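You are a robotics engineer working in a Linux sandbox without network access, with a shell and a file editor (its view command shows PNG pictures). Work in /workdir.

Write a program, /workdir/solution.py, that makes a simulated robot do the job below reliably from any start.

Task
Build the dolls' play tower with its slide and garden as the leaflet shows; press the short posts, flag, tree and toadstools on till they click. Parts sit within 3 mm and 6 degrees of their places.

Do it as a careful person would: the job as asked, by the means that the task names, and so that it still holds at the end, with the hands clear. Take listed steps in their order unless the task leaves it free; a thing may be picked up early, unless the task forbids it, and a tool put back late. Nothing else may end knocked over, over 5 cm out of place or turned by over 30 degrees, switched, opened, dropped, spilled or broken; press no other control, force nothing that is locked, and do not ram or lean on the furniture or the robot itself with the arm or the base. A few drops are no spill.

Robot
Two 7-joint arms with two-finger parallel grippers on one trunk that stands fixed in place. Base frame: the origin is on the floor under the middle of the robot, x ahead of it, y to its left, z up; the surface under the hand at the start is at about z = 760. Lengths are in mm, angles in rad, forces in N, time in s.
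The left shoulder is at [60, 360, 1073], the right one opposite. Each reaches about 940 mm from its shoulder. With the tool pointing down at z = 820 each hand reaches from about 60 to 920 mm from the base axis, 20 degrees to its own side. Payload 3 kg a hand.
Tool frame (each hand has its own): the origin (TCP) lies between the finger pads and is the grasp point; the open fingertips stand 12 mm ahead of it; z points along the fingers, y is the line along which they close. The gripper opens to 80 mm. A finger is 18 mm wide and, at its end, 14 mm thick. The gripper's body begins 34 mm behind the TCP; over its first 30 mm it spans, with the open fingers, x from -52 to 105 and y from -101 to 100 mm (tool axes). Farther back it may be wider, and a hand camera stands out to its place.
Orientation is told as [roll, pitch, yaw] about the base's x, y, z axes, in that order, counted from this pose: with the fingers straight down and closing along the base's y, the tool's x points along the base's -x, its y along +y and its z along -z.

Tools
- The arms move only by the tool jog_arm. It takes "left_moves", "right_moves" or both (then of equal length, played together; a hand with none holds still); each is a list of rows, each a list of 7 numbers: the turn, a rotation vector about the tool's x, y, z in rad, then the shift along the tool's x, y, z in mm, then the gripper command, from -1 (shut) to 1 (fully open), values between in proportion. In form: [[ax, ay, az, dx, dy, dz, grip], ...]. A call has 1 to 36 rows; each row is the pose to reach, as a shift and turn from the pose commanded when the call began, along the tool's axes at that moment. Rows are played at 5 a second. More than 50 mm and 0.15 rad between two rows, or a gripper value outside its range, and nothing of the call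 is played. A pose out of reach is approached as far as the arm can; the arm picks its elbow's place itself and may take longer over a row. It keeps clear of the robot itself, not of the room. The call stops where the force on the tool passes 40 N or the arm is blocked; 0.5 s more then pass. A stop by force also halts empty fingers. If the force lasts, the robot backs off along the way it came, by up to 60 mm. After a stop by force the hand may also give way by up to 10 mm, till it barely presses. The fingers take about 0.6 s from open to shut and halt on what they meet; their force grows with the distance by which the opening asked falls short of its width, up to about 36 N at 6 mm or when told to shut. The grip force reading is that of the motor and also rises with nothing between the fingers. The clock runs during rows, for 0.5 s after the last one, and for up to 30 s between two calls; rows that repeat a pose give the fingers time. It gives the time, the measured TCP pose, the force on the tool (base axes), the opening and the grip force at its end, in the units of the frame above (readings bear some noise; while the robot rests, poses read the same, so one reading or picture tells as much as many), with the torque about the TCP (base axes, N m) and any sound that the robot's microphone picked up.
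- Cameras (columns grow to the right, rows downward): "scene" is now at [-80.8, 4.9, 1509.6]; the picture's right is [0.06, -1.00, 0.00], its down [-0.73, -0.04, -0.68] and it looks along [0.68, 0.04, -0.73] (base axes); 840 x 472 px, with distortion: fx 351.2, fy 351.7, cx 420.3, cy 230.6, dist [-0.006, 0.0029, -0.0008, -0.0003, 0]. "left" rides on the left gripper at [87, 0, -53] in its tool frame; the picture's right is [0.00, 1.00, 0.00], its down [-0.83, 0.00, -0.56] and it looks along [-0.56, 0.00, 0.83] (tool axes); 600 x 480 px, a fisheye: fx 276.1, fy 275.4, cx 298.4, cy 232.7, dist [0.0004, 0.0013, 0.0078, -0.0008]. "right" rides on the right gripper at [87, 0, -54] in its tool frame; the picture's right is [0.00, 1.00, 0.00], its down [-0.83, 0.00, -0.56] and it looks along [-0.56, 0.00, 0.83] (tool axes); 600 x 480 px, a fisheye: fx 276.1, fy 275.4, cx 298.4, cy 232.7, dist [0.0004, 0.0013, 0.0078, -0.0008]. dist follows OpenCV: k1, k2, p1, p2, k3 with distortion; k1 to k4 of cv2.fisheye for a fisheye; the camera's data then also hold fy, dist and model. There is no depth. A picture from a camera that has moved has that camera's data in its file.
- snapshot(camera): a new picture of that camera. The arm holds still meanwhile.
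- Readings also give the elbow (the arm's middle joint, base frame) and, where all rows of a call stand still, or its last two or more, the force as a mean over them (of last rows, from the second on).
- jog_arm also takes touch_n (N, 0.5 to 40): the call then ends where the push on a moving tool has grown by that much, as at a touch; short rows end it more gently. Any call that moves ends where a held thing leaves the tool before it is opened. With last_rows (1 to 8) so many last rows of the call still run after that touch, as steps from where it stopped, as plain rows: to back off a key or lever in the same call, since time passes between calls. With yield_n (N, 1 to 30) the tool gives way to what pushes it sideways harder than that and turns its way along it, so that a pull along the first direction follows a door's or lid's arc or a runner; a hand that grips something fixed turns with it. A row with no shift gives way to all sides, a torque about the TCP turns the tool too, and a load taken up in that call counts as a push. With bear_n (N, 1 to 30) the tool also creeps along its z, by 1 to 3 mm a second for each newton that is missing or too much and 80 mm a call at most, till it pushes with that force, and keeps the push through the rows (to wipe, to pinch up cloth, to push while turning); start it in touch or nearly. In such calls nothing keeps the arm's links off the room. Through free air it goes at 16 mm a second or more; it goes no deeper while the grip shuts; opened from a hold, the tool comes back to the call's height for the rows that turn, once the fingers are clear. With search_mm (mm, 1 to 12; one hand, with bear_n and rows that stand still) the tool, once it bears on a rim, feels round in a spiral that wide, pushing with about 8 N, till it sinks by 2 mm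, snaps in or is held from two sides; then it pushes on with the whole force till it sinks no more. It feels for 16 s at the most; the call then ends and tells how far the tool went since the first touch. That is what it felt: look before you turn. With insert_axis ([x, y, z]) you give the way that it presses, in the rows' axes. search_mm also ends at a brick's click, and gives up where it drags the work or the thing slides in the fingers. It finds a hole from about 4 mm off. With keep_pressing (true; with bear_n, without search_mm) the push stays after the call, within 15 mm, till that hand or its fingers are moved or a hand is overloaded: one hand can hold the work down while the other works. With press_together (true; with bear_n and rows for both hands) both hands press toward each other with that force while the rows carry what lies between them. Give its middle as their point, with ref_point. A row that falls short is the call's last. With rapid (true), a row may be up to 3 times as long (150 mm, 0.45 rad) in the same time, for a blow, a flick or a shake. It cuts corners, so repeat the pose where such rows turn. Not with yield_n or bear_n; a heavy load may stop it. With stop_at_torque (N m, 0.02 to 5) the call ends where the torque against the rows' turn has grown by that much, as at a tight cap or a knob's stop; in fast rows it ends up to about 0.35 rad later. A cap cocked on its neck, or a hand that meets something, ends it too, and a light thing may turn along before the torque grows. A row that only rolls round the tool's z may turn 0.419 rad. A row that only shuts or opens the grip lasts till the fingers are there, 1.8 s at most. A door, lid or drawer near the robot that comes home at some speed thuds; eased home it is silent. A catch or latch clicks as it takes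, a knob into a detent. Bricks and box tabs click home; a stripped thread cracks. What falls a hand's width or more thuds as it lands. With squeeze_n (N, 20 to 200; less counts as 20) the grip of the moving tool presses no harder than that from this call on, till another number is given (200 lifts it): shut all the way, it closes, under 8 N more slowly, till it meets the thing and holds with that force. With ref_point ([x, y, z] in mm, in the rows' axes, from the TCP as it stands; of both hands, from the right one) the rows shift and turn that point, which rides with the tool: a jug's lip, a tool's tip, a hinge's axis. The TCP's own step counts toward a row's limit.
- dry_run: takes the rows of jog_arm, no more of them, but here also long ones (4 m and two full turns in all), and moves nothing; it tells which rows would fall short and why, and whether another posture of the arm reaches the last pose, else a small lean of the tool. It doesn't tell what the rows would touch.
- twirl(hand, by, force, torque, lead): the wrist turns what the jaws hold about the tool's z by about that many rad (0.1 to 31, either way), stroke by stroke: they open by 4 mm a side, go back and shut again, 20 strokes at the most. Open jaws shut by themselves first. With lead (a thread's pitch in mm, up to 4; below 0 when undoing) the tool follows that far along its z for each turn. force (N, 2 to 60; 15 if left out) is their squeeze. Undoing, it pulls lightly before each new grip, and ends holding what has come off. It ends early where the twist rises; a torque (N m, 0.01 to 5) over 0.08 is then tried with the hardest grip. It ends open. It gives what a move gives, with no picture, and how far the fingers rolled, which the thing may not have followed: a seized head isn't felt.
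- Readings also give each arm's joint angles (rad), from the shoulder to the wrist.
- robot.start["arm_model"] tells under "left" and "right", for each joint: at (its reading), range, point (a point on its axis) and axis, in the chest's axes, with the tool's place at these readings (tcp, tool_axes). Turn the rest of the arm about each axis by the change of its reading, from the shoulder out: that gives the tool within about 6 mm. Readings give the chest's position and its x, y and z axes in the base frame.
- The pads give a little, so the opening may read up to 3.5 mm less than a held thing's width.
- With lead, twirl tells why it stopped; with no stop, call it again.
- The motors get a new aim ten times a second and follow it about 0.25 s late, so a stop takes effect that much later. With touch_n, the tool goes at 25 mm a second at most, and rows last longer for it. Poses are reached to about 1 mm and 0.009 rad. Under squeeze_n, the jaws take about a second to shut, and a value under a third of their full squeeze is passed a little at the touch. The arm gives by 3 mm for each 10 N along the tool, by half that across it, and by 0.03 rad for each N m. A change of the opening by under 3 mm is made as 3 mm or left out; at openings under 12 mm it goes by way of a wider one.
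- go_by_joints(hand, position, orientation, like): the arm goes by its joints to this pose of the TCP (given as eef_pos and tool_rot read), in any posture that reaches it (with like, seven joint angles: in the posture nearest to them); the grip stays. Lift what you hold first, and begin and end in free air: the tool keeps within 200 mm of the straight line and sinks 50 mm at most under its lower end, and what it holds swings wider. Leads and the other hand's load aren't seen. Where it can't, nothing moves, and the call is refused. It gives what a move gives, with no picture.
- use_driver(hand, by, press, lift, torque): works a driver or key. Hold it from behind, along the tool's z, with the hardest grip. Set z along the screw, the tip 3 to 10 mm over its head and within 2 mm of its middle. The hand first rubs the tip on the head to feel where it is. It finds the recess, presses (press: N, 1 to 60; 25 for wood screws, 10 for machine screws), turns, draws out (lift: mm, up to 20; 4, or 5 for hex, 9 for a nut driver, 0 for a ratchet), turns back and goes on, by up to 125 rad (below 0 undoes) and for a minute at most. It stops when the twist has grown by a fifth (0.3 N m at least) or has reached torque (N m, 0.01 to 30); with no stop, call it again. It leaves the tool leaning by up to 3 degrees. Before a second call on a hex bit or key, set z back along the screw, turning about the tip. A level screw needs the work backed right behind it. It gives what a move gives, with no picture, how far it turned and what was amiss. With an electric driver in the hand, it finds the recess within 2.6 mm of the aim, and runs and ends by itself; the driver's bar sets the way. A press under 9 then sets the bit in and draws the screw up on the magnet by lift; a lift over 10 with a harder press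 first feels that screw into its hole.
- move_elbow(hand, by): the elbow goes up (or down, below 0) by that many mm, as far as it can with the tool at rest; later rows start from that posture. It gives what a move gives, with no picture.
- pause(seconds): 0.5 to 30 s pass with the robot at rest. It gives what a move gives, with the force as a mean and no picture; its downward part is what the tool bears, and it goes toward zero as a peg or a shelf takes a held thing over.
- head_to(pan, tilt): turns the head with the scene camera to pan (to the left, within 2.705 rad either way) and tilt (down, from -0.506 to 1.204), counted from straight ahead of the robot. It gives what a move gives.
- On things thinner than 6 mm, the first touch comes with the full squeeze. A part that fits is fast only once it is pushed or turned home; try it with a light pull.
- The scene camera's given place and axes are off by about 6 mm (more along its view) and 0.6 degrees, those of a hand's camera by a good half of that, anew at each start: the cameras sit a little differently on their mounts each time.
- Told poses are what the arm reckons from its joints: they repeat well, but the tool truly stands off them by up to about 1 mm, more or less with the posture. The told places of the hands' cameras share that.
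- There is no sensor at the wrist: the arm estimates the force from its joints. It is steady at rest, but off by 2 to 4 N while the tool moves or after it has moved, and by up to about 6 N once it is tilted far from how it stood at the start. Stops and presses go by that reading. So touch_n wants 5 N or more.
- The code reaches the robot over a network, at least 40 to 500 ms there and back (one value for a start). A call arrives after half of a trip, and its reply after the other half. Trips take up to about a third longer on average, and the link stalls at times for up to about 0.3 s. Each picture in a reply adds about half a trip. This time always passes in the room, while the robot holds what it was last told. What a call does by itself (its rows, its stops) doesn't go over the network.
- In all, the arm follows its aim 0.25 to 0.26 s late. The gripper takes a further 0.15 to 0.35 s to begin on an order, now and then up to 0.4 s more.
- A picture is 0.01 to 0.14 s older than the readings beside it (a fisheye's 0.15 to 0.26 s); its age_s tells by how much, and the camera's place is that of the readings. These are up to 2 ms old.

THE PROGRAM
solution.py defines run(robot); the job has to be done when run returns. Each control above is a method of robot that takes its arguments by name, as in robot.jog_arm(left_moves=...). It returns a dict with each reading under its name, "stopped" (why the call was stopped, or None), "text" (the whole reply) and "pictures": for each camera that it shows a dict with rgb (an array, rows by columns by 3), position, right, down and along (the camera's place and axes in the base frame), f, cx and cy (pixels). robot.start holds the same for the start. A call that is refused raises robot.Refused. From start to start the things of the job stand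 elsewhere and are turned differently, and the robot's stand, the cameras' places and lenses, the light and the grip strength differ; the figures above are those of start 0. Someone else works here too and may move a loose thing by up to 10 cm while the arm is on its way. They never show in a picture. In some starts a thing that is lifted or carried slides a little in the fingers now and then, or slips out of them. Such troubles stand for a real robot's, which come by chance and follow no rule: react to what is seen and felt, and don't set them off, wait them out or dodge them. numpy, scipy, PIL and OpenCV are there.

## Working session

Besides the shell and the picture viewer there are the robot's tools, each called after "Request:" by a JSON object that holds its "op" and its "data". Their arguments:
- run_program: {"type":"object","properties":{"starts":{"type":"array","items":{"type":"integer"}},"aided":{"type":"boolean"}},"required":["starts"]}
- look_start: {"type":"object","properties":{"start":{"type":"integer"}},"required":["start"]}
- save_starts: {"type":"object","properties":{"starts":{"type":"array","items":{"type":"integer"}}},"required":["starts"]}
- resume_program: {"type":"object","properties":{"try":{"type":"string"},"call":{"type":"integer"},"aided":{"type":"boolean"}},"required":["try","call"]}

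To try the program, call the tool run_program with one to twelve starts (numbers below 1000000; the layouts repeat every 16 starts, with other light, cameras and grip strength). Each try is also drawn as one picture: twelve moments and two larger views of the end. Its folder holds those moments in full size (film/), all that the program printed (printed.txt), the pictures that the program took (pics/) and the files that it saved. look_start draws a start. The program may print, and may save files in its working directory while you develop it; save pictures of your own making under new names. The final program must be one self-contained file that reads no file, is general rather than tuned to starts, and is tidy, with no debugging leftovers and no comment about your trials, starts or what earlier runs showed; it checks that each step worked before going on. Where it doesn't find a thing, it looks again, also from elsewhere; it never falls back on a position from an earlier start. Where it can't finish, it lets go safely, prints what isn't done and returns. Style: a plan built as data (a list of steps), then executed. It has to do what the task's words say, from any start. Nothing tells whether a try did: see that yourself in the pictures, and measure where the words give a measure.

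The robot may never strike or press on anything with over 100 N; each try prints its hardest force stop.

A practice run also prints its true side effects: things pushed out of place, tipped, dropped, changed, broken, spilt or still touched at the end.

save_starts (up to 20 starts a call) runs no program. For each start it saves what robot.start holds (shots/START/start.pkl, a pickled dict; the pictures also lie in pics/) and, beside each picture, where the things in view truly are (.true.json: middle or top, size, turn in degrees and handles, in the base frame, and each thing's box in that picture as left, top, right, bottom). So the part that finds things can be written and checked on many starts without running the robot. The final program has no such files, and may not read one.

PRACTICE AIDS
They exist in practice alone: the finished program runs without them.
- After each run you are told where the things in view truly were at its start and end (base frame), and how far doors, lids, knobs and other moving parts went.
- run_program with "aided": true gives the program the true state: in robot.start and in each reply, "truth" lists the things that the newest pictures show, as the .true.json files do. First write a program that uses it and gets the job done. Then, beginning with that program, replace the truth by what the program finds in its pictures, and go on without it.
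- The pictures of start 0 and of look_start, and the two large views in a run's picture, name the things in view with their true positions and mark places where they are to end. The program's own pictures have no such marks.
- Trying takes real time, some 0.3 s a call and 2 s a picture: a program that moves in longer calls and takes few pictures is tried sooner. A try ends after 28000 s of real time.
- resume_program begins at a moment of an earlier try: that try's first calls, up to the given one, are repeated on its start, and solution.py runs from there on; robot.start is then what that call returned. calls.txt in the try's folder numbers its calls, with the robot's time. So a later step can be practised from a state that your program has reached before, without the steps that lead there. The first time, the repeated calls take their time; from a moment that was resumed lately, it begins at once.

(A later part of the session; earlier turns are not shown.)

```bash
cd /workdir; cat src/e_table.py
```

```text
# ---------------------------------------------------------------------------
# What lies on the table, as far as the pictures have shown it
# ---------------------------------------------------------------------------

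# How far a thing may be expected from its pose: shifts along x, y, z and turns about them.
LYING = (6, 6, 1.0, 0.003, 0.003, 0.12)
SEATED = (1, 1, 4, 0.02, 0.02, 0.05)
ANYHOW = (6, 6, 6, 0.15, 0.15, 0.15)


@dataclass(eq=False)
class Thing:
    kind: Kind
    pose: np.ndarray
    doubt: float = 6.0        # how far off the pose may be
    step: Step = None         # the step that built it in
    clicked: bool = False
    lost: bool = False
    laid_out: bool = False    # whether a hand has laid it where it is
    searches: int = 0
    missed_from: list = field(default_factory=list)   # the camera's places from which it did not show as expected

    def miss(self, view):
        """Takes it for lost, unless a view from the same place has raised that alarm before. Tells whether it does."""
        eye = view.pose[:3, 3]
        self.lost = all(np.linalg.norm(eye - other) > 30 for other in self.missed_from)
        self.missed_from.append(eye)
        return self.lost

    @property
    def middle(self):
        return apply(self.pose, self.kind.solid.middle)

    def outside(self, points):
        """How far the points lie beside the thing's outline on the table; below 0 within it."""
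        return (np.abs(apply(inverse(self.pose), points)[..., :2]) - self.kind.solid.high[:2]).max(-1)


def varied(kind, pose, values):
    """The pose, shifted and turned about the kind's middle along the axes in which it is given."""
    middle = apply(pose, kind.solid.middle)
    return shift(*middle) @ nudge(values) @ shift(*-middle) @ pose


def offset_between(kind, pose, other):
    """The distance and the angle between two poses of a kind, leaving out the turns that do not change it."""
    gap = float(np.linalg.norm(apply(pose, kind.solid.middle) - apply(other, kind.solid.middle)))
    if not kind.folds:
        return gap, lean(inverse(pose) @ other)
    return gap, min(angle_between(pose @ alike, other) for alike in kind.turns)


def aligned(kind, pose, like):
    """Of the poses in which the kind looks the same as at pose, the one that is turned most nearly as like is."""
    if kind.folds:
        return min((pose @ alike for alike in kind.turns), key=lambda option: angle_between(option, like))
    between = inverse(pose) @ like
    return pose @ turn(z=math.atan2(between[1, 0] - between[0, 1], between[0, 0] + between[1, 1]))


def rivals(kind, scored, most):
    """The best of the (score, pose) guesses that are turned unlike each other."""
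    scored, chosen = sorted(scored, key=lambda guess: -guess[0]), []
    for score, pose in scored:
        if len(chosen) == most or chosen and score < 0.6 * scored[0][0]:
            break
        if all(offset_between(kind, pose, rival)[1] > 0.45 for rival in chosen):
            chosen.append(pose)
    return chosen


class Table:
    def __init__(self):
        self.height = 760.0
        self.plate = None
        self.trays, self.parts = [], []
        self.clutter = np.zeros((0, 3), np.float32)
        self.bare_spots, self.holders = [], []

    @property
    def things(self):
        return self.parts + [self.plate] * (self.plate is not None)

    def level(self, pose):
        """The pose that lies flat on the table where the given one does."""
        return shift(*pose[:2, 3], self.height) @ turn(z=heading(pose))

    def floor(self, points):
        """The height of the table, tray or plate under the points."""
        heights = np.full(points.shape[:-1], self.height)
        for tray in self.trays:
            heights[tray.outside(points) < 0] = self.height + TRAY_FLOOR
        if self.plate:
            heights[self.plate.outside(points) < 0] = self.height + PLATE_TOP
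        return heights

    def beyond_work(self, points):
        """How far the points lie beside or behind the trays and the plate, where other people's things stand."""
        bases = self.trays + [self.plate] * (self.plate is not None)
        if not bases:
            return np.full(points.shape[:-1], 200.0)
        gaps = np.min([base.outside(points) for base in bases], axis=0)
        front = min(apply(base.pose, base.kind.solid.corners)[:, 0].min() for base in bases)
        return np.minimum(gaps, points[..., 0] - front)

    def map_clutter(self, views):
        """Keeps the points near the work that stand on the table and through which no view shows a bare surface."""
        grid = level_grid(8.0)[:, :, None] + np.outer(self.height + np.arange(16, 270, 8.0), UP)
        beyond = self.beyond_work(grid[:, :, 0])
        nearby = (beyond > 8) & (beyond < 140)
        points = grid[nearby]
        hidden, bare = np.zeros(points.shape[:2]), np.zeros(points.shape[:2], bool)
        for view in views:
            pixels = view.pixels(apply(inverse(view.pose), points))
            shown = sample(view.open_part, pixels) > 0.9
            surface = np.maximum.reduce([view.likely(colour) for colour in ("white", "sand", "lawn")])
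            clear = sample(cv2.blur(surface, (7, 7)), pixels) > 0.85
            bare |= shown & clear
            hidden += shown & ~clear
        filled = np.zeros(grid.shape[:3], bool)
        filled[nearby] = ~bare & (hidden >= 3)
        lumps = ndimage.label(ndimage.binary_dilation(filled), np.ones((3, 3, 3)))[0]
        self.clutter = grid[filled & np.isin(lumps, lumps[:, :, :3])].astype(np.float32)

    def map_bare_spots(self, views):
        """Keeps places in front of the work where the table is bare all round."""
        grid = level_grid(8.0) + UP * self.height
        votes, voters = 0, 0.5
        for view in views:
            pixels = view.pixels(apply(inverse(view.pose), grid))
            shown = sample(view.open_part, pixels) > 0.9
            votes, voters = votes + shown * sample(view.likely("white"), pixels), voters + shown
        bare = ndimage.binary_erosion(votes / voters > 0.6, np.ones((17, 17)), border_value=1)
        spots = grid[::7, ::7][bare[::7, ::7]]
        self.bare_spots = spots[(self.beyond_work(spots) < 0) & (np.abs(spots[:, 1]) < 330)]

    def obstacles(self, without=(), ahead=()):
        """Points all over the things that the hand and its load must keep clear of, once the steps ahead are done."""
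        clouds = [apply(thing.pose, thing.kind.solid.surface) for thing in self.parts if thing not in without]
        clouds += [apply(self.seat(step), step.kind.solid.surface) for step in ahead]
        if self.plate:
            clouds.append(apply(self.plate.pose, PLATE.solid.surface[PLATE.solid.surface[:, 2] > PLATE_TOP + 1]))
        clouds += [apply(tray.pose, TRAY_RIM.surface) for tray in self.trays]
        clouds += [apply(pose, kind.holder.surface) for kind, pose in self.holders]
        return np.vstack(clouds + [[0, 0, 0]]).astype(np.float32)

    def blockers(self, view, kind, pose, without=None):
        """The hand and the things that may hide a part of the kind at this pose, in the camera's frame."""
        to_camera = inverse(view.pose)
        target = apply(to_camera @ pose, kind.solid.middle)
        found = [(view.hand, to_camera @ view.tool)]
        for thing in self.parts:
            middle, radius = apply(to_camera, thing.middle), thing.kind.solid.radius
            along = np.clip(middle @ unit(target), 0, np.linalg.norm(target))
            if thing is not without and np.linalg.norm(middle - along * unit(target)) < radius + kind.solid.radius:
                found.append((thing.kind.solid, to_camera @ thing.pose))
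        return found

    def sights(self, views, kind, pose, without=None):
        """What there is to fit of a kind at about this pose."""
        looks = kind.looks + [(PLATE_HOLES, "dark")] * (kind is PLATE)
        return [(view, shape, colour, blockers) for view in views
                for blockers in [self.blockers(view, kind, pose, without)] for shape, colour in looks]

    def fitted(self, views, kind, pose, sigmas=LYING, reaches=(6, 3, 2), without=None):
        """The pose near the given one that the views show, and how well they do."""
        sights = self.sights(views, kind, pose, without)
        to_cameras = [inverse(sight[0].pose) for sight in sights]

        def poses_at(values):
            moved = varied(kind, pose, values)
            return [to_camera @ moved for to_camera in to_cameras]

        result = fit(sights, poses_at, sigmas, reaches)
        return varied(kind, pose, result.values), result

    def overlaps(self, kind, pose, without=None, leeway=0.03):
        """Whether a kind at this pose would be in the same place as a known thing."""
        points = apply(pose, kind.solid.surface[::5])
        middle = apply(pose, kind.solid.middle)
        for thing in self.trays if kind is TRAY else self.parts:
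            apart = np.linalg.norm(thing.middle - middle)
            if thing is without or thing.lost or apart > thing.kind.solid.radius + kind.solid.radius:
                continue
            within = (thing.kind.solid.gap(apply(inverse(thing.pose), points)) < -1).mean()
            if apart < 10 or within > (0.03 if thing.kind.colour == kind.colour else leeway):
                return True
        return False

    def search(self, views, kind, allowed=None, rest=None, without=None):
        """Yields the poses at which the views show the kind at rest, best guess first; allowed picks the places to try."""
        if kind in (TRAY, PLATE):
            found = flat_guesses(views, kind, self.height)
        else:
            found = guesses(views, kind, shift(z=kind.raised) if rest is None else rest, self.floor, allowed)
        found.sort(key=lambda guess: -guess[0])
        for _ in range(10):
            if not found or found[0][0] < 0.15:
                return
            place = apply(found[0][1], kind.solid.middle)
            here = [np.linalg.norm(apply(pose, kind.solid.middle) - place) < 0.6 * kind.solid.radius for _, pose in found]
            fits = [self.fitted(views, kind, pose, reaches=(8, 5, 3, 2), without=without)
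                    for pose in rivals(kind, list(compress(found, here)), 4)]
            found = [guess for guess, near in zip(found, here) if not near]
            pose, result = max(fits, key=lambda pair: pair[1].score)
            shows = result.share > 0.3 if kind is TRAY else result.good and result.filled > 0.7
            if shows and result.matched > 25 and not self.overlaps(kind, pose, without):
                yield pose, result

    def free_depths(self, view, thing):
        """How far off a lost thing would show in each direction of a view: up to other parts, but not before like ones."""
        depths = np.full(view.coarse_rays.shape[:2], 2000, np.float32)
        for part in self.parts:
            if not part.lost:
                reached = view.depths(part.kind.solid, part.pose)
                depths = np.minimum(depths, np.where(np.isfinite(reached) & (part.kind.colour == thing.kind.colour), 0, reached))
        return view.enlarged(cv2.erode(depths, np.ones((2, 2))))

    def clues(self, views, thing, place):
        """Lists the spots round a place where the views show the colour of a lost part, the likeliest first."""
        radius = thing.kind.looks[0][0].radius
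        step = float(np.clip(radius / 8, 4, 8))
        cells = level_grid(step)
        allowed = around(place, 240)(cells) & (self.beyond_work(cells) < 110)
        grid = cells[:, :, None] + np.outer(self.height + np.arange(4, 240, step), UP)
        points, votes, voters = grid[allowed], 0, 0
        for view in views:
            local = apply(inverse(view.pose), points)
            pixels = view.pixels(local)
            shown = sample(view.open_part, pixels) * (np.linalg.norm(local, axis=-1) < sample(self.free_depths(view, thing), pixels))
            votes, voters = votes + shown * sample(cv2.dilate(view.likely(thing.kind.colour), None), pixels), voters + shown
        filled = np.zeros(grid.shape[:3], np.float32)
        filled[allowed] = (votes > 1.5) * (votes > 0.7 * voters) * votes * (points[..., 2] > self.floor(points) + 1)
        density = ndimage.gaussian_filter(filled, radius / 3 / step) - ndimage.gaussian_filter(filled, radius / step)
        density /= 1 + np.linalg.norm((grid - thing.middle)[..., :2], axis=-1) / 300
        spots, evidence, weights = [], grid[filled > 0], filled[filled > 0]
        while len(spots) < 3 and density.max() > 0.01:
            spot = grid[np.unravel_index(density.argmax(), density.shape)]
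            density[np.linalg.norm(grid - spot, axis=-1) < radius + 15] = 0
            for _ in range(3):
                spot = np.average(evidence, axis=0, weights=weights * (np.linalg.norm(evidence - spot, axis=1) < 1.2 * radius) + 1e-9)
            if all(np.linalg.norm(spot - other) > 15 for other in spots):
                spots.append(spot)
        return spots

    def locate(self, views, thing, spot):
        """Seeks a lost part at a spot, however it may be turned. Tells whether it was found."""
        kind, found, masked = thing.kind, [], [copy(view) for view in views]
        for view in masked:
            view.open_part = view.open_part * (self.free_depths(view, thing) > np.linalg.norm(spot - view.pose[:3, 3]))
        for pose in rivals(kind, guesses_at(masked, kind, spot), 10):
            for reaches in ((12, 8, 5), (5, 3, 2)):
                pose, result = self.fitted(views, kind, pose, ANYHOW, reaches, thing)
            found.append((result.score, pose, result))
            rest, middle = kind.toppled(pose), apply(pose, kind.solid.middle)
            floor, base = self.floor(middle[None])[0], middle[2] - apply(rest, kind.solid.middle)[2]
            pose, result = self.fitted(views, kind, shift(*middle[:2], floor if base < floor + 4 else base) @ rest, without=thing)
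            found.append((result.score * (1.3 if lean(pose) < 0.05 else 1.2), pose, result))
        trace("locate", kind.name, spot.round(), *[f"| {s:.0f} {p[:3, 3].round()} {lean(p) / DEG:.0f} {r.share:.2f} {r.filled:.2f}" for s, p, r in sorted(found, key=lambda o: -o[0])[:3]])
        _, pose, result = max(found, key=lambda option: option[0])
        return result.good and self.accept(thing, pose, result)

    def accept(self, thing, pose, result):
        """Takes the pose for a lost thing if enough of it shows and there is room for it. Tells whether that is so."""
        sunk = apply(pose, thing.kind.solid.corners)[:, 2].min() < self.height - 4
        crowded = thing is not self.plate and self.overlaps(thing.kind, pose, thing, 0.2 if result.sure else 0.03)
        if result.matched < 60 or sunk or crowded:
            return False
        self.update(thing, pose, 3.0)
        return True

    def update(self, thing, pose, doubt):
        thing.doubt, thing.lost, thing.searches = doubt, False, 0
        if thing.kind.two_faced and pose[2, 2] < 0:
            pose = pose @ shift(z=thing.kind.solid.high[2]) @ turn(x=math.pi)
        if thing is self.plate:
            self.move_plate(pose)
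        else:
            thing.pose = aligned(thing.kind, pose, thing.pose)

    def follow(self, view, thing):
        """Brings a thing's pose up to date from a view. Tells whether it is not where it was."""
        kind, sight = thing.kind, view.pose[:3, 3] - thing.middle
        doubt = 2 + sight @ sight / (60 * max(sight[2], 1))
        if doubt > 14:
            return False
        pose, result = self.fitted([view], kind, thing.pose, reaches=(10, 5, 3, 2), without=thing)
        if result.sought < (250 if thing is self.plate else 50):
            return False
        if not result.sure and result.filled < 0.75:
            rest = shift(*-thing.pose[:2, 3], -self.floor(thing.middle[None])[0]) @ thing.pose
            for other, better in islice(self.search([view], kind, around(thing.middle, 130), rest, thing), 1):
                if better.sure and better.share > result.share + 0.15 and thing.miss(view):
                    trace("elsewhere", kind.name, (other - thing.pose)[:3, 3], round(result.share, 2), round(result.filled, 2), round(better.share, 2))
                    if result.filled < 0.45 and kind is not RAILING:
                        self.update(thing, other, doubt)
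                        thing.lost = True
                    return True
        if not result.good:
            trace("unsure", kind.name, round(result.share, 2), round(result.filled, 2), round(result.sought), round(doubt))
            return result.filled < 0.45 and result.sought > 80 and doubt < 10 and thing.miss(view)
        gap, angle = offset_between(kind, thing.pose, pose)
        moved = gap > doubt + thing.doubt or (angle > 0.2 and result.sure)
        if moved:
            trace("moved", kind.name, (pose - thing.pose)[:3, 3], round(angle, 2), round(result.share, 2), round(doubt))
        if moved or doubt < 1.2 * thing.doubt:
            self.update(thing, pose, doubt)
        return moved

    def review(self, view, things):
        """Follows those of the things that are loose, and raises Changed if one of them has been moved."""
        moved = [thing.kind.name for thing in things if not (thing.step or thing.lost) and self.follow(view, thing)]
        if moved:
            raise Changed(f"not where it was: {', '.join(moved)}")

    def seat(self, step):
        return self.plate.pose @ step.seat

    def sits(self, part, step):
        """Whether the part is in the step's seat. One that has clicked there is taken to be home."""
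        seat = self.seat(step)
        x, y, z = part.middle - apply(seat, part.kind.solid.middle)
        gap, angle = offset_between(part.kind, part.pose, seat)
        near = gap < 12 if part.clicked else math.hypot(x, y) < 3.5 and -6 < z < 2.5 and angle < 0.1
        return part.kind is step.kind and not part.lost and near

    def depth(self, part):
        """How deep the part stands in one of its seats."""
        offsets = [(step, (part.pose - self.seat(step))[:3, 3]) for step in PLAN if step.kind is part.kind]
        return max([step.travel - z for step, (x, y, z) in offsets if math.hypot(x, y) < 6 and z > -6] + [0.0])

    def free_spots(self, part):
        """Lists (cost, place) on the bare table where the part could be put, best first."""
        others = np.array([other.middle[:2] for other in self.parts if other is not part])
        found = [((max(170 - np.linalg.norm(others - spot[:2], axis=1).min(), 0) / 30) ** 2
                  + (np.linalg.norm(spot - self.plate.middle) / 300) ** 2, spot) for spot in self.bare_spots]
        return sorted(found, key=lambda pair: pair[0])

    def stands(self, part):
        """Lists (cost, pose, depth) where the part could be set aside upright, on the table or in a holder."""
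        kind = part.kind
        if kind.stands:
            yaws = np.arange(0, 2 * math.pi / kind.folds, math.pi / 2) if kind.folds else [0]
            return [(cost, shift(*spot) @ turn(z=yaw), 0.0) for cost, spot in self.free_spots(part) for yaw in yaws][:20]
        return [(4.0, pose, HOLDER_DEPTH) for held, pose in self.holders
                if held is kind and all(other is part or distance(other.pose, pose) > 20 for other in self.parts)]

    def measure_tray(self, views, tray):
        """Brings a tray's pose up to date, with its holders."""
        pose, result = self.fitted(views, TRAY, self.level(tray.pose), reaches=(16, 8, 5, 3))
        trace("tray", result.values.round(2), round(result.share, 2), round(result.matched))
        if result.share > 0.3:
            moved = self.level(pose) @ inverse(tray.pose)
            self.holders = [(kind, moved @ at if tray.outside(at[:3, 3]) < 0 else at) for kind, at in self.holders]
            tray.pose = self.level(pose)

    def move_plate(self, pose):
        """Takes a new pose of the plate, with what is built on it."""
        pose = self.level(pose)
        for part in self.parts:
            if part.step:
                part.pose = pose @ inverse(self.plate.pose) @ part.pose
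        self.plate.pose = pose


def around(place, radius):
    return lambda points: np.linalg.norm(points[..., :2] - place[:2], axis=-1) < radius
```

```bash
cd /workdir; cat src/f_planner.py src/g_survey.py
```

```text
# ---------------------------------------------------------------------------
# Choosing grips and ways
# ---------------------------------------------------------------------------

# The least gap that each of the hand's boxes keeps from other things.
BOX_GAPS = np.array([1.5, 2, 2, 3, 4, 4, 5, 5, 6, 8], np.float32)
# By how much those gaps may be cut where there is no other way.
SQUEEZE = 1.3
FOREARM_RADIUS = 70.0
GREATEST_LEAN = 74 * DEG
TILTS = [0] + [sign * tilt for tilt in [*range(8, 57, 8), *range(60, 73, 4), 80, 90, *range(100, 175, 8)] for sign in (1, -1)] + [180]
# How far back along its fingers the hand stops to look before it takes a part and after it has let go.
STAND_OFF = shift(z=-45)
# How far a part rises plumb once it is free of what held it.
LIFT = 14.0
# By how much a part may lean more or less than planned when it is let go.
TOPPLE_MARGIN = 7 * DEG


def box_gaps(boxes, points):
    """The distance from each box, mirrored in y, to the nearest of the points."""
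    points = points[(points[:, 2] < 45) & (np.abs(points[:, :2]) < 145).all(1)]
    x, y, z = points[:, 0], np.abs(points[:, 1]), points[:, 2]
    squares = sum(np.maximum(np.maximum(boxes[:, 0, k, None] - along, along - boxes[:, 1, k, None]), 0) ** 2
                  for k, along in enumerate((x, y, z)))
    return np.sqrt(squares.min(1, initial=900))


def in_frame(pose, points):
    return (points - pose[:3, 3].astype(np.float32)) @ pose[:3, :3].astype(np.float32)


@cache
def swept_boxes(opening, closing=0.0):
    """The hand's boxes with all the room that they pass through on the way in, and as each finger closes by so much."""
    boxes = hand_boxes(opening).copy()
    boxes[:, 0, 2] = -400
    boxes[:3, 0, 1] -= closing
    return boxes


@cache
def hand_corners(opening):
    corners = np.array([box(*corners.T) for corners in hand_boxes(opening)])
    return np.concatenate([corners, corners * [1, -1, 1]], axis=1)


@dataclass(eq=False)
class Grip:
    pinch: Pinch
    frame: np.ndarray         # at the pinch, with y from pad to pad, in the part's frame
    tool: np.ndarray          # in the part's frame
    opening: float
    cost: float


@cache
def grips(kind):
    """The ways in which the hand fits round a kind of part, simplest first."""
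    found = []
    for pinch in kind.pinches:
        for yaw in pinch.yaws:
            for tilt in [tilt for tilt in TILTS if pinch.tilts[0] <= abs(tilt) <= pinch.tilts[1]]:
                for rank, back in enumerate(pinch.backs):
                    frame = shift(*pinch.point) @ turn(z=yaw * DEG)
                    tool = frame @ turn(y=tilt * DEG) @ FINGERS_DOWN @ shift(-pinch.corner * np.sign(tilt), 0, -back)
                    cost = pinch.cost + 0.6 * rank + min((tilt / 25) ** 2, 2 + abs(tilt) / 20)
                    grip = Grip(pinch, frame, tool, max(pinch.width + 11, 15.0), cost)
                    points = in_frame(tool, kind.solid.surface.astype(np.float32))
                    if (box_gaps(swept_boxes(grip.opening), points).min() > 1
                            and box_gaps(hand_boxes(pinch.width + 1)[1:], points).min() > 0.5):
                        found.append(grip)
    return sorted(found, key=lambda grip: grip.cost)


def presses(kind):
    """The ways in which the fingertips can stand just over a kind of part to press on it."""
    height, opening = kind.head
    pinch = Pinch((0, 0, height), opening)
    frames = [shift(z=height + 5) @ turn(z=yaw) for yaw in (0, math.pi)]
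    return [Grip(pinch, frame, frame @ turn(y=tilt * DEG) @ FINGERS_DOWN @ shift(z=-12), opening, (tilt / 8) ** 2)
            for frame in frames for tilt in TILTS[:7]]


@dataclass
class Reach:
    """One hand's way to hold a part where it lies, or where it is to lie."""
    arm: Arm
    grip: Grip
    part: np.ndarray
    tool: np.ndarray
    cost: float


@dataclass
class Move:
    """A part's way from where it lies to its seat, or to where it is set aside."""
    part: Thing
    take: Reach
    put: Reach
    cost: float
    travel: float             # how deep the part goes into what takes it
    step: Step = None


class Planner:
    """Judges poses and ways of the hands among the things on the table, leaving out those that are handled."""

    def __init__(self, table, *handled, ahead=()):
        self.table = table
        self.points = table.obstacles(handled, ahead)
        self.crops, self.known = {}, {}

    def near(self, pose):
        """The obstacles and the clutter that a hand at about this pose could touch."""
        cell = tuple((pose[:3, 3] / 20).round())
        if cell not in self.crops:
            middle = np.array(cell) * 20
            self.crops[cell] = [points[(np.linalg.norm(points[:, :2] - middle[:2], axis=1) < 300) & (points[:, 2] > middle[2] - 90)]
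                                for points in (self.points, self.table.clutter)]
        return self.crops[cell]

    def room(self, arm, pose, opening, swept=False):
        """By how much the hand and forearm stay clear of the kit and the surface, and of the clutter."""
        boxes = swept_boxes(opening, 4.0) if swept else hand_boxes(opening)
        corners = apply(pose, hand_corners(opening))
        above = (corners[..., 2] - self.table.floor(corners)).min(1) - BOX_GAPS
        if above.min() < -SQUEEZE:
            return float(above.min()), 0.0
        forearm = arm.forearm(pose).astype(np.float32)
        rooms = []
        for points in self.near(pose):
            high = points[points[:, 2] > forearm[:, 2].min() - FOREARM_RADIUS - 25]
            to_forearm = np.linalg.norm(high[:, None] - forearm, axis=2).min(initial=forearm[:, 2].min() - self.table.height - 30)
            rooms.append(min((box_gaps(boxes, in_frame(pose, points)) - BOX_GAPS).min(), to_forearm - FOREARM_RADIUS))
        return float(min(rooms[0], above[2:].min(), above[:2].min() if above[:2].min() < 0 else math.inf)), float(rooms[1])

    def overhang(self, pose, opening):
        """How far the hand stands out low over the part of the table where other things are."""
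        corners = apply(pose, hand_corners(opening)).reshape(-1, 3)
        lowness = np.clip((self.table.height + 270 - corners[:, 2]) / 120, 0, 1)
        return float(max((self.table.beyond_work(corners) * lowness).max(), 0))

    def strain(self, arm, pose, opening, lift, bound):
        """How awkward a pose is from which the hand rises straight by lift; infinite if that is over bound."""
        raised = shift(z=lift) @ pose
        if not all(map(arm.reaches, (pose, raised, pose @ STAND_OFF))):
            return math.inf
        spin = arm.spin(pose)
        cost = ((max(abs(arm.stretch(raised) - 490) - 160, 0) / 40) ** 2 + 0.05 * abs(spin)
                + 3 * max(1 - min(spin - SPIN_RANGE[0], SPIN_RANGE[1] - spin) / 0.4, 0) ** 2
                + (max(self.overhang(pose, opening) - 20, 0) / 45) ** 2 + (max(-pose[2, 0] - 0.55, 0) / 0.07) ** 2
                + sum(3.0 for bad in arm.failures if distance(pose, bad) < 15 and angle_between(pose, bad) < 0.2))
        for at in (pose, raised):
            if cost >= bound:
                return math.inf
            room, to_clutter = self.room(arm, at, opening, swept=True)
            if room < -SQUEEZE:
                return math.inf
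            cost += 0.5 * (max(7 - room, 0) / 4) ** 2 + 12 * max(-room, 0) + (max(12 - to_clutter, 0) / 4) ** 2
        return cost if cost < bound else math.inf

    def reach(self, arm, grip, kind, pose, lift, bound=math.inf, taking=False):
        """The least awkward way to hold a part at a pose with this grip, or None."""
        key = arm, grip, pose.tobytes(), lift
        best, tried = self.known.get(key, (None, 0.0))
        if not best and tried < bound:
            tried, cant = bound, grip.pinch.cant * DEG * taking
            if not kind.folds and lean(pose) > 0.1:
                pose = pose @ turn(z=math.atan2(pose[2, 1], pose[2, 0]))
            for askew in (0, cant, -cant) if cant else (0,):
                for alike in [alike for alike in kind.turns if (pose @ alike @ grip.tool)[2, 2] < -math.cos(GREATEST_LEAN)]:
                    tool, extra = pose @ alike @ grip.tool @ turn(x=askew), 3.0 * (askew != 0)
                    cost = extra + self.strain(arm, tool, grip.opening, lift, (best.cost if best else bound) - extra)
                    if cost < math.inf:
                        best = Reach(arm, grip, pose @ alike, tool, cost)
            self.known[key] = best, tried
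        return best if best and best.cost < bound else None

    def transfer(self, arms, part, target, travel, bound):
        """The best move under a bound of cost that brings a part to a pose in one grip, or None."""
        best, lift = None, self.table.depth(part) + LIFT
        for grip in grips(part.kind):
            for arm in arms:
                take = self.reach(arm, grip, part.kind, part.pose, lift, bound - grip.cost, taking=True)
                put = take and self.reach(arm, grip, part.kind, target, travel + LIFT, bound - grip.cost - take.cost)
                if put:
                    best = Move(part, take, put, grip.cost + take.cost + put.cost, travel)
                    bound = best.cost
        return best

    def lay_outs(self, arms, part):
        """Yields moves that lay a part on the bare table, first those after which it rests most nearly upright."""
        kind, options = part.kind, {}
        for grip in grips(kind):
            for arm in arms:
                take = self.reach(arm, grip, kind, part.pose, self.table.depth(part) + LIFT, taking=True)
                for tilt in np.arange(-32, 66, 4) * DEG if take else []:
                    attitude = turn(y=-tilt) @ FINGERS_DOWN @ inverse(grip.tool)
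                    options.setdefault(tuple(attitude[2, :3].round(2)), []).append((take, attitude))
        ranked = []
        for alike in options.values():
            leans = [lean(kind.toppled(turn(y=off) @ alike[0][1])) for off in (-TOPPLE_MARGIN, TOPPLE_MARGIN)]
            fall = abs(lean(alike[0][1]) - max(leans))
            ranked += [(take.cost + take.grip.cost + 12 * max(leans) + 6 * fall, take, attitude) for take, attitude in alike]
        for merit, take, attitude in sorted(ranked, key=lambda option: option[0]):
            arm, grip, moves = take.arm, take.grip, []
            for cost, spot in self.table.free_spots(part)[:4]:
                for yaw in np.arange(8) * math.pi / 4:
                    pose = shift(*spot) @ turn(z=yaw) @ kind.grounded(attitude)
                    strain = self.strain(arm, pose @ grip.tool, grip.opening, LIFT, 12)
                    if strain < math.inf:
                        moves.append(Move(part, take, Reach(arm, grip, pose, pose @ grip.tool, strain), merit + cost + strain, 0.0))
            yield from sorted(moves, key=lambda move: move.cost)[:4]

    def grab(self, arms, part):
        """A way to get any portion of a part between the pads, so that it is drawn into line as they shut, or None."""
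        points = apply(part.pose, part.kind.solid.surface).astype(np.float32)
        low, high, centre = points.min(0), points.max(0), points.mean(0)
        step, options = max(part.kind.solid.radius / 5, 7), []
        levels = {max(low[2] + 2, high[2] - depth) for depth in (36, 20, 8)}
        for yaw, tilt, level in product(np.arange(0, 360, 15) * DEG, np.array([-26, 0, 18, 32, 44]) * DEG, levels):
            attitude = turn(z=yaw) @ turn(y=-tilt) @ FINGERS_DOWN
            height = level - apply(attitude, hand_corners(0)[0])[:, 2].min()
            for x, y in product(*(np.arange(low[k] - 28, high[k] + 29, step) for k in (0, 1))):
                tool = shift(x, y, height) @ attitude
                local = in_frame(tool, points)
                across = local[(np.abs(local[:, 0]) < 9) & (np.abs(local[:, 2] - 2.5) < 9.5)]
                for opening in (30.0, 55.0, FULL_OPENING):
                    between = across[np.abs(across[:, 1]) < opening / 2]
                    if (len(between) > 15 and (np.ptp(between[:, :2], axis=0) > (10, 3)).all()
                            and box_gaps(swept_boxes(opening), local).min() > 2.5):
                        middle = between.mean(0)
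                        cost = (np.ptp(between[:, 1]) / 8 + abs(middle[0]) / 2 + abs(middle[1]) / 6 + max(middle[2] - 4, 0) / 2
                                + np.linalg.norm(apply(tool, middle) - centre) / 15)
                        options.append((cost, tool, opening))
                        break
        best, bound = None, 40.0
        for (cost, tool, opening), arm in product(sorted(options, key=lambda option: option[0]), arms):
            strain = self.strain(arm, tool, opening, LIFT, bound - cost) if cost < bound else math.inf
            if strain < math.inf and all(self.room(arm, tool, shut)[0] > 0 for shut in range(0, int(opening), 20)):
                held = inverse(part.pose) @ tool
                best, bound = Reach(arm, Grip(None, held, held, opening, cost), part.pose, tool, strain), cost + strain
        return best

    @cached_property
    def tree(self):
        return cKDTree(np.vstack([self.points, self.table.clutter]))

    def least_room(self, arm, poses, opening, load):
        """The least room along the poses for the hand and for its load, given as points in the tool's frame."""
        least = math.inf
        for pose in poses:
            least = min(least, *self.room(arm, pose, opening))
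            if load is not None:
                points = apply(pose, load)
                least = min(least, self.tree.query(points, distance_upper_bound=30)[0].min() - 2,
                            (points[:, 2] - self.table.floor(points)).min())
        return least

    def way_up(self, arm, pose, height, opening, load=None):
        """Waypoints from a pose up to a height, plumb or back along the fingers."""
        rise = max(height - pose[2, 3], 0)
        ways = []
        for direction in (UP, -pose[:3, 2])[::1 if load is not None else -1]:
            poses = [shift(*direction * part / direction[2]) @ pose for part in np.linspace(0, rise, int(rise / 12) + 2)]
            way = [within for within in poses if arm.reaches(within)][-1:] + [arm.drawn_in(poses[-1])]
            room = self.least_room(arm, arm.through([pose] + way, 12)[1:], opening, load)
            ways.append((room, way))
            if room > 3:
                break
        return max(ways, key=lambda pair: pair[0])[1]

    def route(self, arm, goal, opening, load=None):
        """Waypoints up from where the hand is, across and down to the goal."""
        lowest = max(arm.pose[2, 3], goal[2, 3])
        for height in np.arange(lowest, max(lowest + 1, self.table.height + 480), 20):
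            up, down = (self.way_up(arm, end, height, opening, load) for end in (arm.pose, goal))
            across = arm.through([up[-1], down[-1]], 25)
            overhangs = [self.overhang(pose, opening) for pose in across]
            if (max(overhangs) < max(overhangs[0], overhangs[-1], 25) + 10 and all(map(arm.reaches, across[1:]))
                    and all(self.least_room(arm, [pose], opening, load) > 16 for pose in across)):
                return up + down[::-1] + [goal]
        raise Trouble("there is no free way for the hand")


# ---------------------------------------------------------------------------
# Moving about and looking
# ---------------------------------------------------------------------------

# Views round a place: the spin and tilt of the hand (degrees) and the camera's distance.
CALIBRATION_VIEWS = [(0, 0, 260), (75, 25, 215), (0, -18, 290), (-85, 5, 250), (-170, 32, 200), (-170, 0, 250)]
SEARCH_VIEWS = [(75, 0, 210), (0, 5, 210), (-85, 0, 210), (-170, 10, 210)]
LOOKOUTS = [(540, 330), (620, 110), (760, 330), (420, 200)]
# The pictures tell the table's height no better than this; within it, the told height holds.
HEIGHT_DOUBT = 3.5
# How far the tool may truly stand from its told pose.
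POSTURE_SLACK = (0.6, 0.6, 0.6, 0.0015, 0.0015, 0.0015)


class Surveyor:
    """Moves the hands freely and keeps the table's state up to date."""

    def __init__(self, robot):
        self.arms = [Arm(robot, "left"), Arm(robot, "right")]
        self.table = Table()
        self.hold = None

    def upright(self, arm, x, y, height):
        """The pose with the fingers down at a height above the table, as nearly as the arm reaches."""
        return arm.drawn_in(arm.posed(np.array([x, y, self.table.height + height]), -UP, 0.0))

    def travel(self, arm, goal):
        """Takes a hand, with what it holds, to a pose in free air."""
        hold = self.hold
        arm.raise_elbow()
        if hold and hold.arm is arm:
            arm.move(Planner(self.table, hold.part).route(arm, goal, hold.width, hold.load), 30)
        else:
            arm.move(Planner(self.table).route(arm, goal, arm.opening), 38)
        arm.raise_elbow()

    def look(self, arm):
        view = arm.look()
        if self.hold:
            self.hold.part.pose = self.hold.pose
        return view

    def glance(self, arm, pose):
        """A view from a pose, or from as near to it as the hand gets."""
        planner = Planner(self.table)
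        for _ in range(12):
            if min(planner.room(arm, pose, FULL_OPENING)) > 20 + 40 * bool(self.hold):
                break
            pose = arm.drawn_in(shift(z=20) @ pose)
        with suppress(Trouble):
            self.travel(arm, pose)
        return self.look(arm)

    def look_round(self, arm, place, outlooks):
        self.call_up(arm)
        return [self.glance(arm, arm.outlook(place, away, spin * DEG, tilt * DEG)) for spin, tilt, away in outlooks]

    def park(self, arm):
        rest = self.upright(arm, PARKED_HAND[0], arm.side * PARKED_HAND[1], 340)
        if distance(arm.pose, rest) > 20:
            self.travel(arm, rest)

    def call_up(self, arm):
        """Gets the other hand out of the way."""
        for other in self.arms:
            if other is not arm:
                self.park(other)

    def nearest_arm(self, place):
        return self.hold.arm if self.hold else min(self.arms, key=lambda arm: np.linalg.norm(arm.shoulder - place))

    def find_bases(self):
        """Finds the plate and the trays; gives the views that were taken."""
        table, views = self.table, []
        for x, y in LOOKOUTS:
            for arm in sorted(self.arms, key=lambda arm: -abs(arm.pose[1, 3])):
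                if abs(y) < 250:
                    self.call_up(arm)
                views.append(self.glance(arm, self.upright(arm, x, arm.side * y, 330)))
            table.plate = next((Thing(PLATE, pose) for pose, _ in table.search(views, PLATE)), None)
            table.trays = []
            for pose, _ in table.search(views, TRAY):
                table.trays.append(Thing(TRAY, pose))
            if table.plate and len(table.trays) >= 2:
                break
        if not table.plate:
            raise Trouble("the plate is not to be seen")
        return views

    def calibrate(self, arm, views):
        """Finds how the camera really sits on the hand, from the finger pads and the plate in these views."""
        table = self.table
        for leeway, reaches in ((3.0, (20, 12, 6, 3)), (0.02, (4, 3, 2))):
            plate, mount = table.level(table.plate.pose), arm.mount
            sights = table.sights(views, PLATE, plate)
            pads = [(view, pad, "dark", []) for view in views for pad in OPEN_PADS]

            def poses_at(values):
                camera, moved = arm.camera @ mount @ nudge(values[:6]), varied(PLATE, plate, values[6:12])
                slack = dict(zip(views, values[12:].reshape(-1, 6)))
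                seen = {view: inverse(view.tool @ nudge(slack[view]) @ camera) @ moved for view in views}
                return [seen[sight[0]] for sight in sights] + [inverse(camera)] * len(pads)

            sigmas = (3, 3, 4, 0.007, 0.007, 0.007) + (8, 8, leeway, 0.001, 0.001, 0.05) + POSTURE_SLACK * len(views)
            result = fit(sights + pads, poses_at, sigmas, reaches)
            if result.share < 0.65:
                raise Trouble("the views of the plate do not agree")
            arm.mount = mount @ nudge(result.values[:6])
            table.plate.pose = varied(PLATE, plate, result.values[6:12])
            if abs(result.values[8]) > HEIGHT_DOUBT:
                table.height = table.plate.pose[2, 3]
        trace(arm.name, arm.mount[:3, 3], rotation_vector(arm.mount) / DEG, round(result.share, 2), table.plate.pose[:3, 3])

    def view_tray(self, arm, tray):
        x, y = tray.middle[:2]
        return [self.glance(arm, self.upright(arm, x + ahead, y + arm.side * outward, height))
                for ahead, outward, height in ((-100, -30, 220), (-30, 110, 290), (120, 90, 290), (90, -40, 220))]

    def take_stock(self, views, allowed):
        """Adds the parts of the kit that are still missing, where the views show them."""
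        for kind, count in KIT:
            missing = count - sum(part.kind is kind for part in self.table.parts)
            for pose, _ in islice(self.table.search(views, kind, allowed), missing):
                self.table.parts.append(Thing(kind, pose))

    def survey(self):
        """Finds the plate, the trays, the parts and what stands round them."""
        table = self.table
        views, tray_views = self.find_bases(), {}
        for arm in self.arms:
            views += self.look_round(arm, table.plate.middle, CALIBRATION_VIEWS)
            self.calibrate(arm, views[-len(CALIBRATION_VIEWS):])
            for tray in table.trays:
                if tray.middle[1] * arm.side > 0:
                    tray_views[tray] = self.view_tray(arm, tray)
        for tray, seen in tray_views.items():
            table.measure_tray(seen, tray)
            self.take_stock(seen, lambda points: tray.outside(points) < 5)
            views += seen
        table.map_clutter(views)
        table.map_bare_spots(views)
        table.holders = [(part.kind, part.pose) for part in table.parts if part.kind.holder]
        for kind, count in KIT:
            missing = count - sum(part.kind is kind for part in table.parts)
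            table.parts += [Thing(kind, shift(*table.plate.middle[:2], 0), lost=True) for _ in range(missing)]

    def prepare(self):
        """Surveys the table, afresh if the views do not agree."""
        for attempts_left in (2, 1, 0):
            try:
                return self.survey()
            except Trouble as trouble:
                if not attempts_left:
                    raise
                print(f"survey: {trouble}")
                self.table = Table()

    def search_at(self, place):
        views = self.look_round(self.nearest_arm(place), place, SEARCH_VIEWS)
        for view in views:
            view.single_out_white()
        for tray in self.table.trays:
            if tray.outside(place) < 40:
                self.table.measure_tray(views, tray)
        return views

    def seek(self, thing, place, tried):
        """Looks for a lost thing round a place, and more closely where there is a sign of it. Gives the views if it is found."""
        table = self.table
        views = self.search_at(place)
        pose, result = table.fitted(views, thing.kind, thing.pose, without=thing)
        if result.sure and table.accept(thing, pose, result):
            trace("still there", thing.kind.name)
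            return views
        if thing is table.plate:
            return any(table.accept(thing, *found) for found in table.search(views, PLATE)) and views
        for spot in table.clues(views, thing, place):
            if all(np.linalg.norm(spot - other) > 15 for other in tried):
                tried.append(spot)
                close = views if np.linalg.norm((spot - place)[:2]) < 45 else self.search_at(spot)
                if table.locate(close, thing, spot):
                    return close
        return None

    def find(self, thing):
        """Looks for a lost thing round its last place, then over the rest of the work."""
        table, tried = self.table, []
        sides = [table.plate.middle + offset for offset in ([-220, 170, 0], [-220, -170, 0], [130, 0, 0])]
        places = [base.middle for base in table.trays + [table.plate]] + sides
        thing.searches += 1
        for x, y, _ in [thing.middle] + sorted(places, key=lambda place: np.linalg.norm(place - thing.middle)):
            views = self.seek(thing, np.array([x, y, table.height + 20]), tried)
            if views:
                with suppress(Changed):
                    table.review(views[1], self.others(thing))
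                return

    def others(self, *without):
        """The things on the table, but for these and what is held."""
        return [thing for thing in self.table.things if thing not in without and not (self.hold and thing is self.hold.part)]
```

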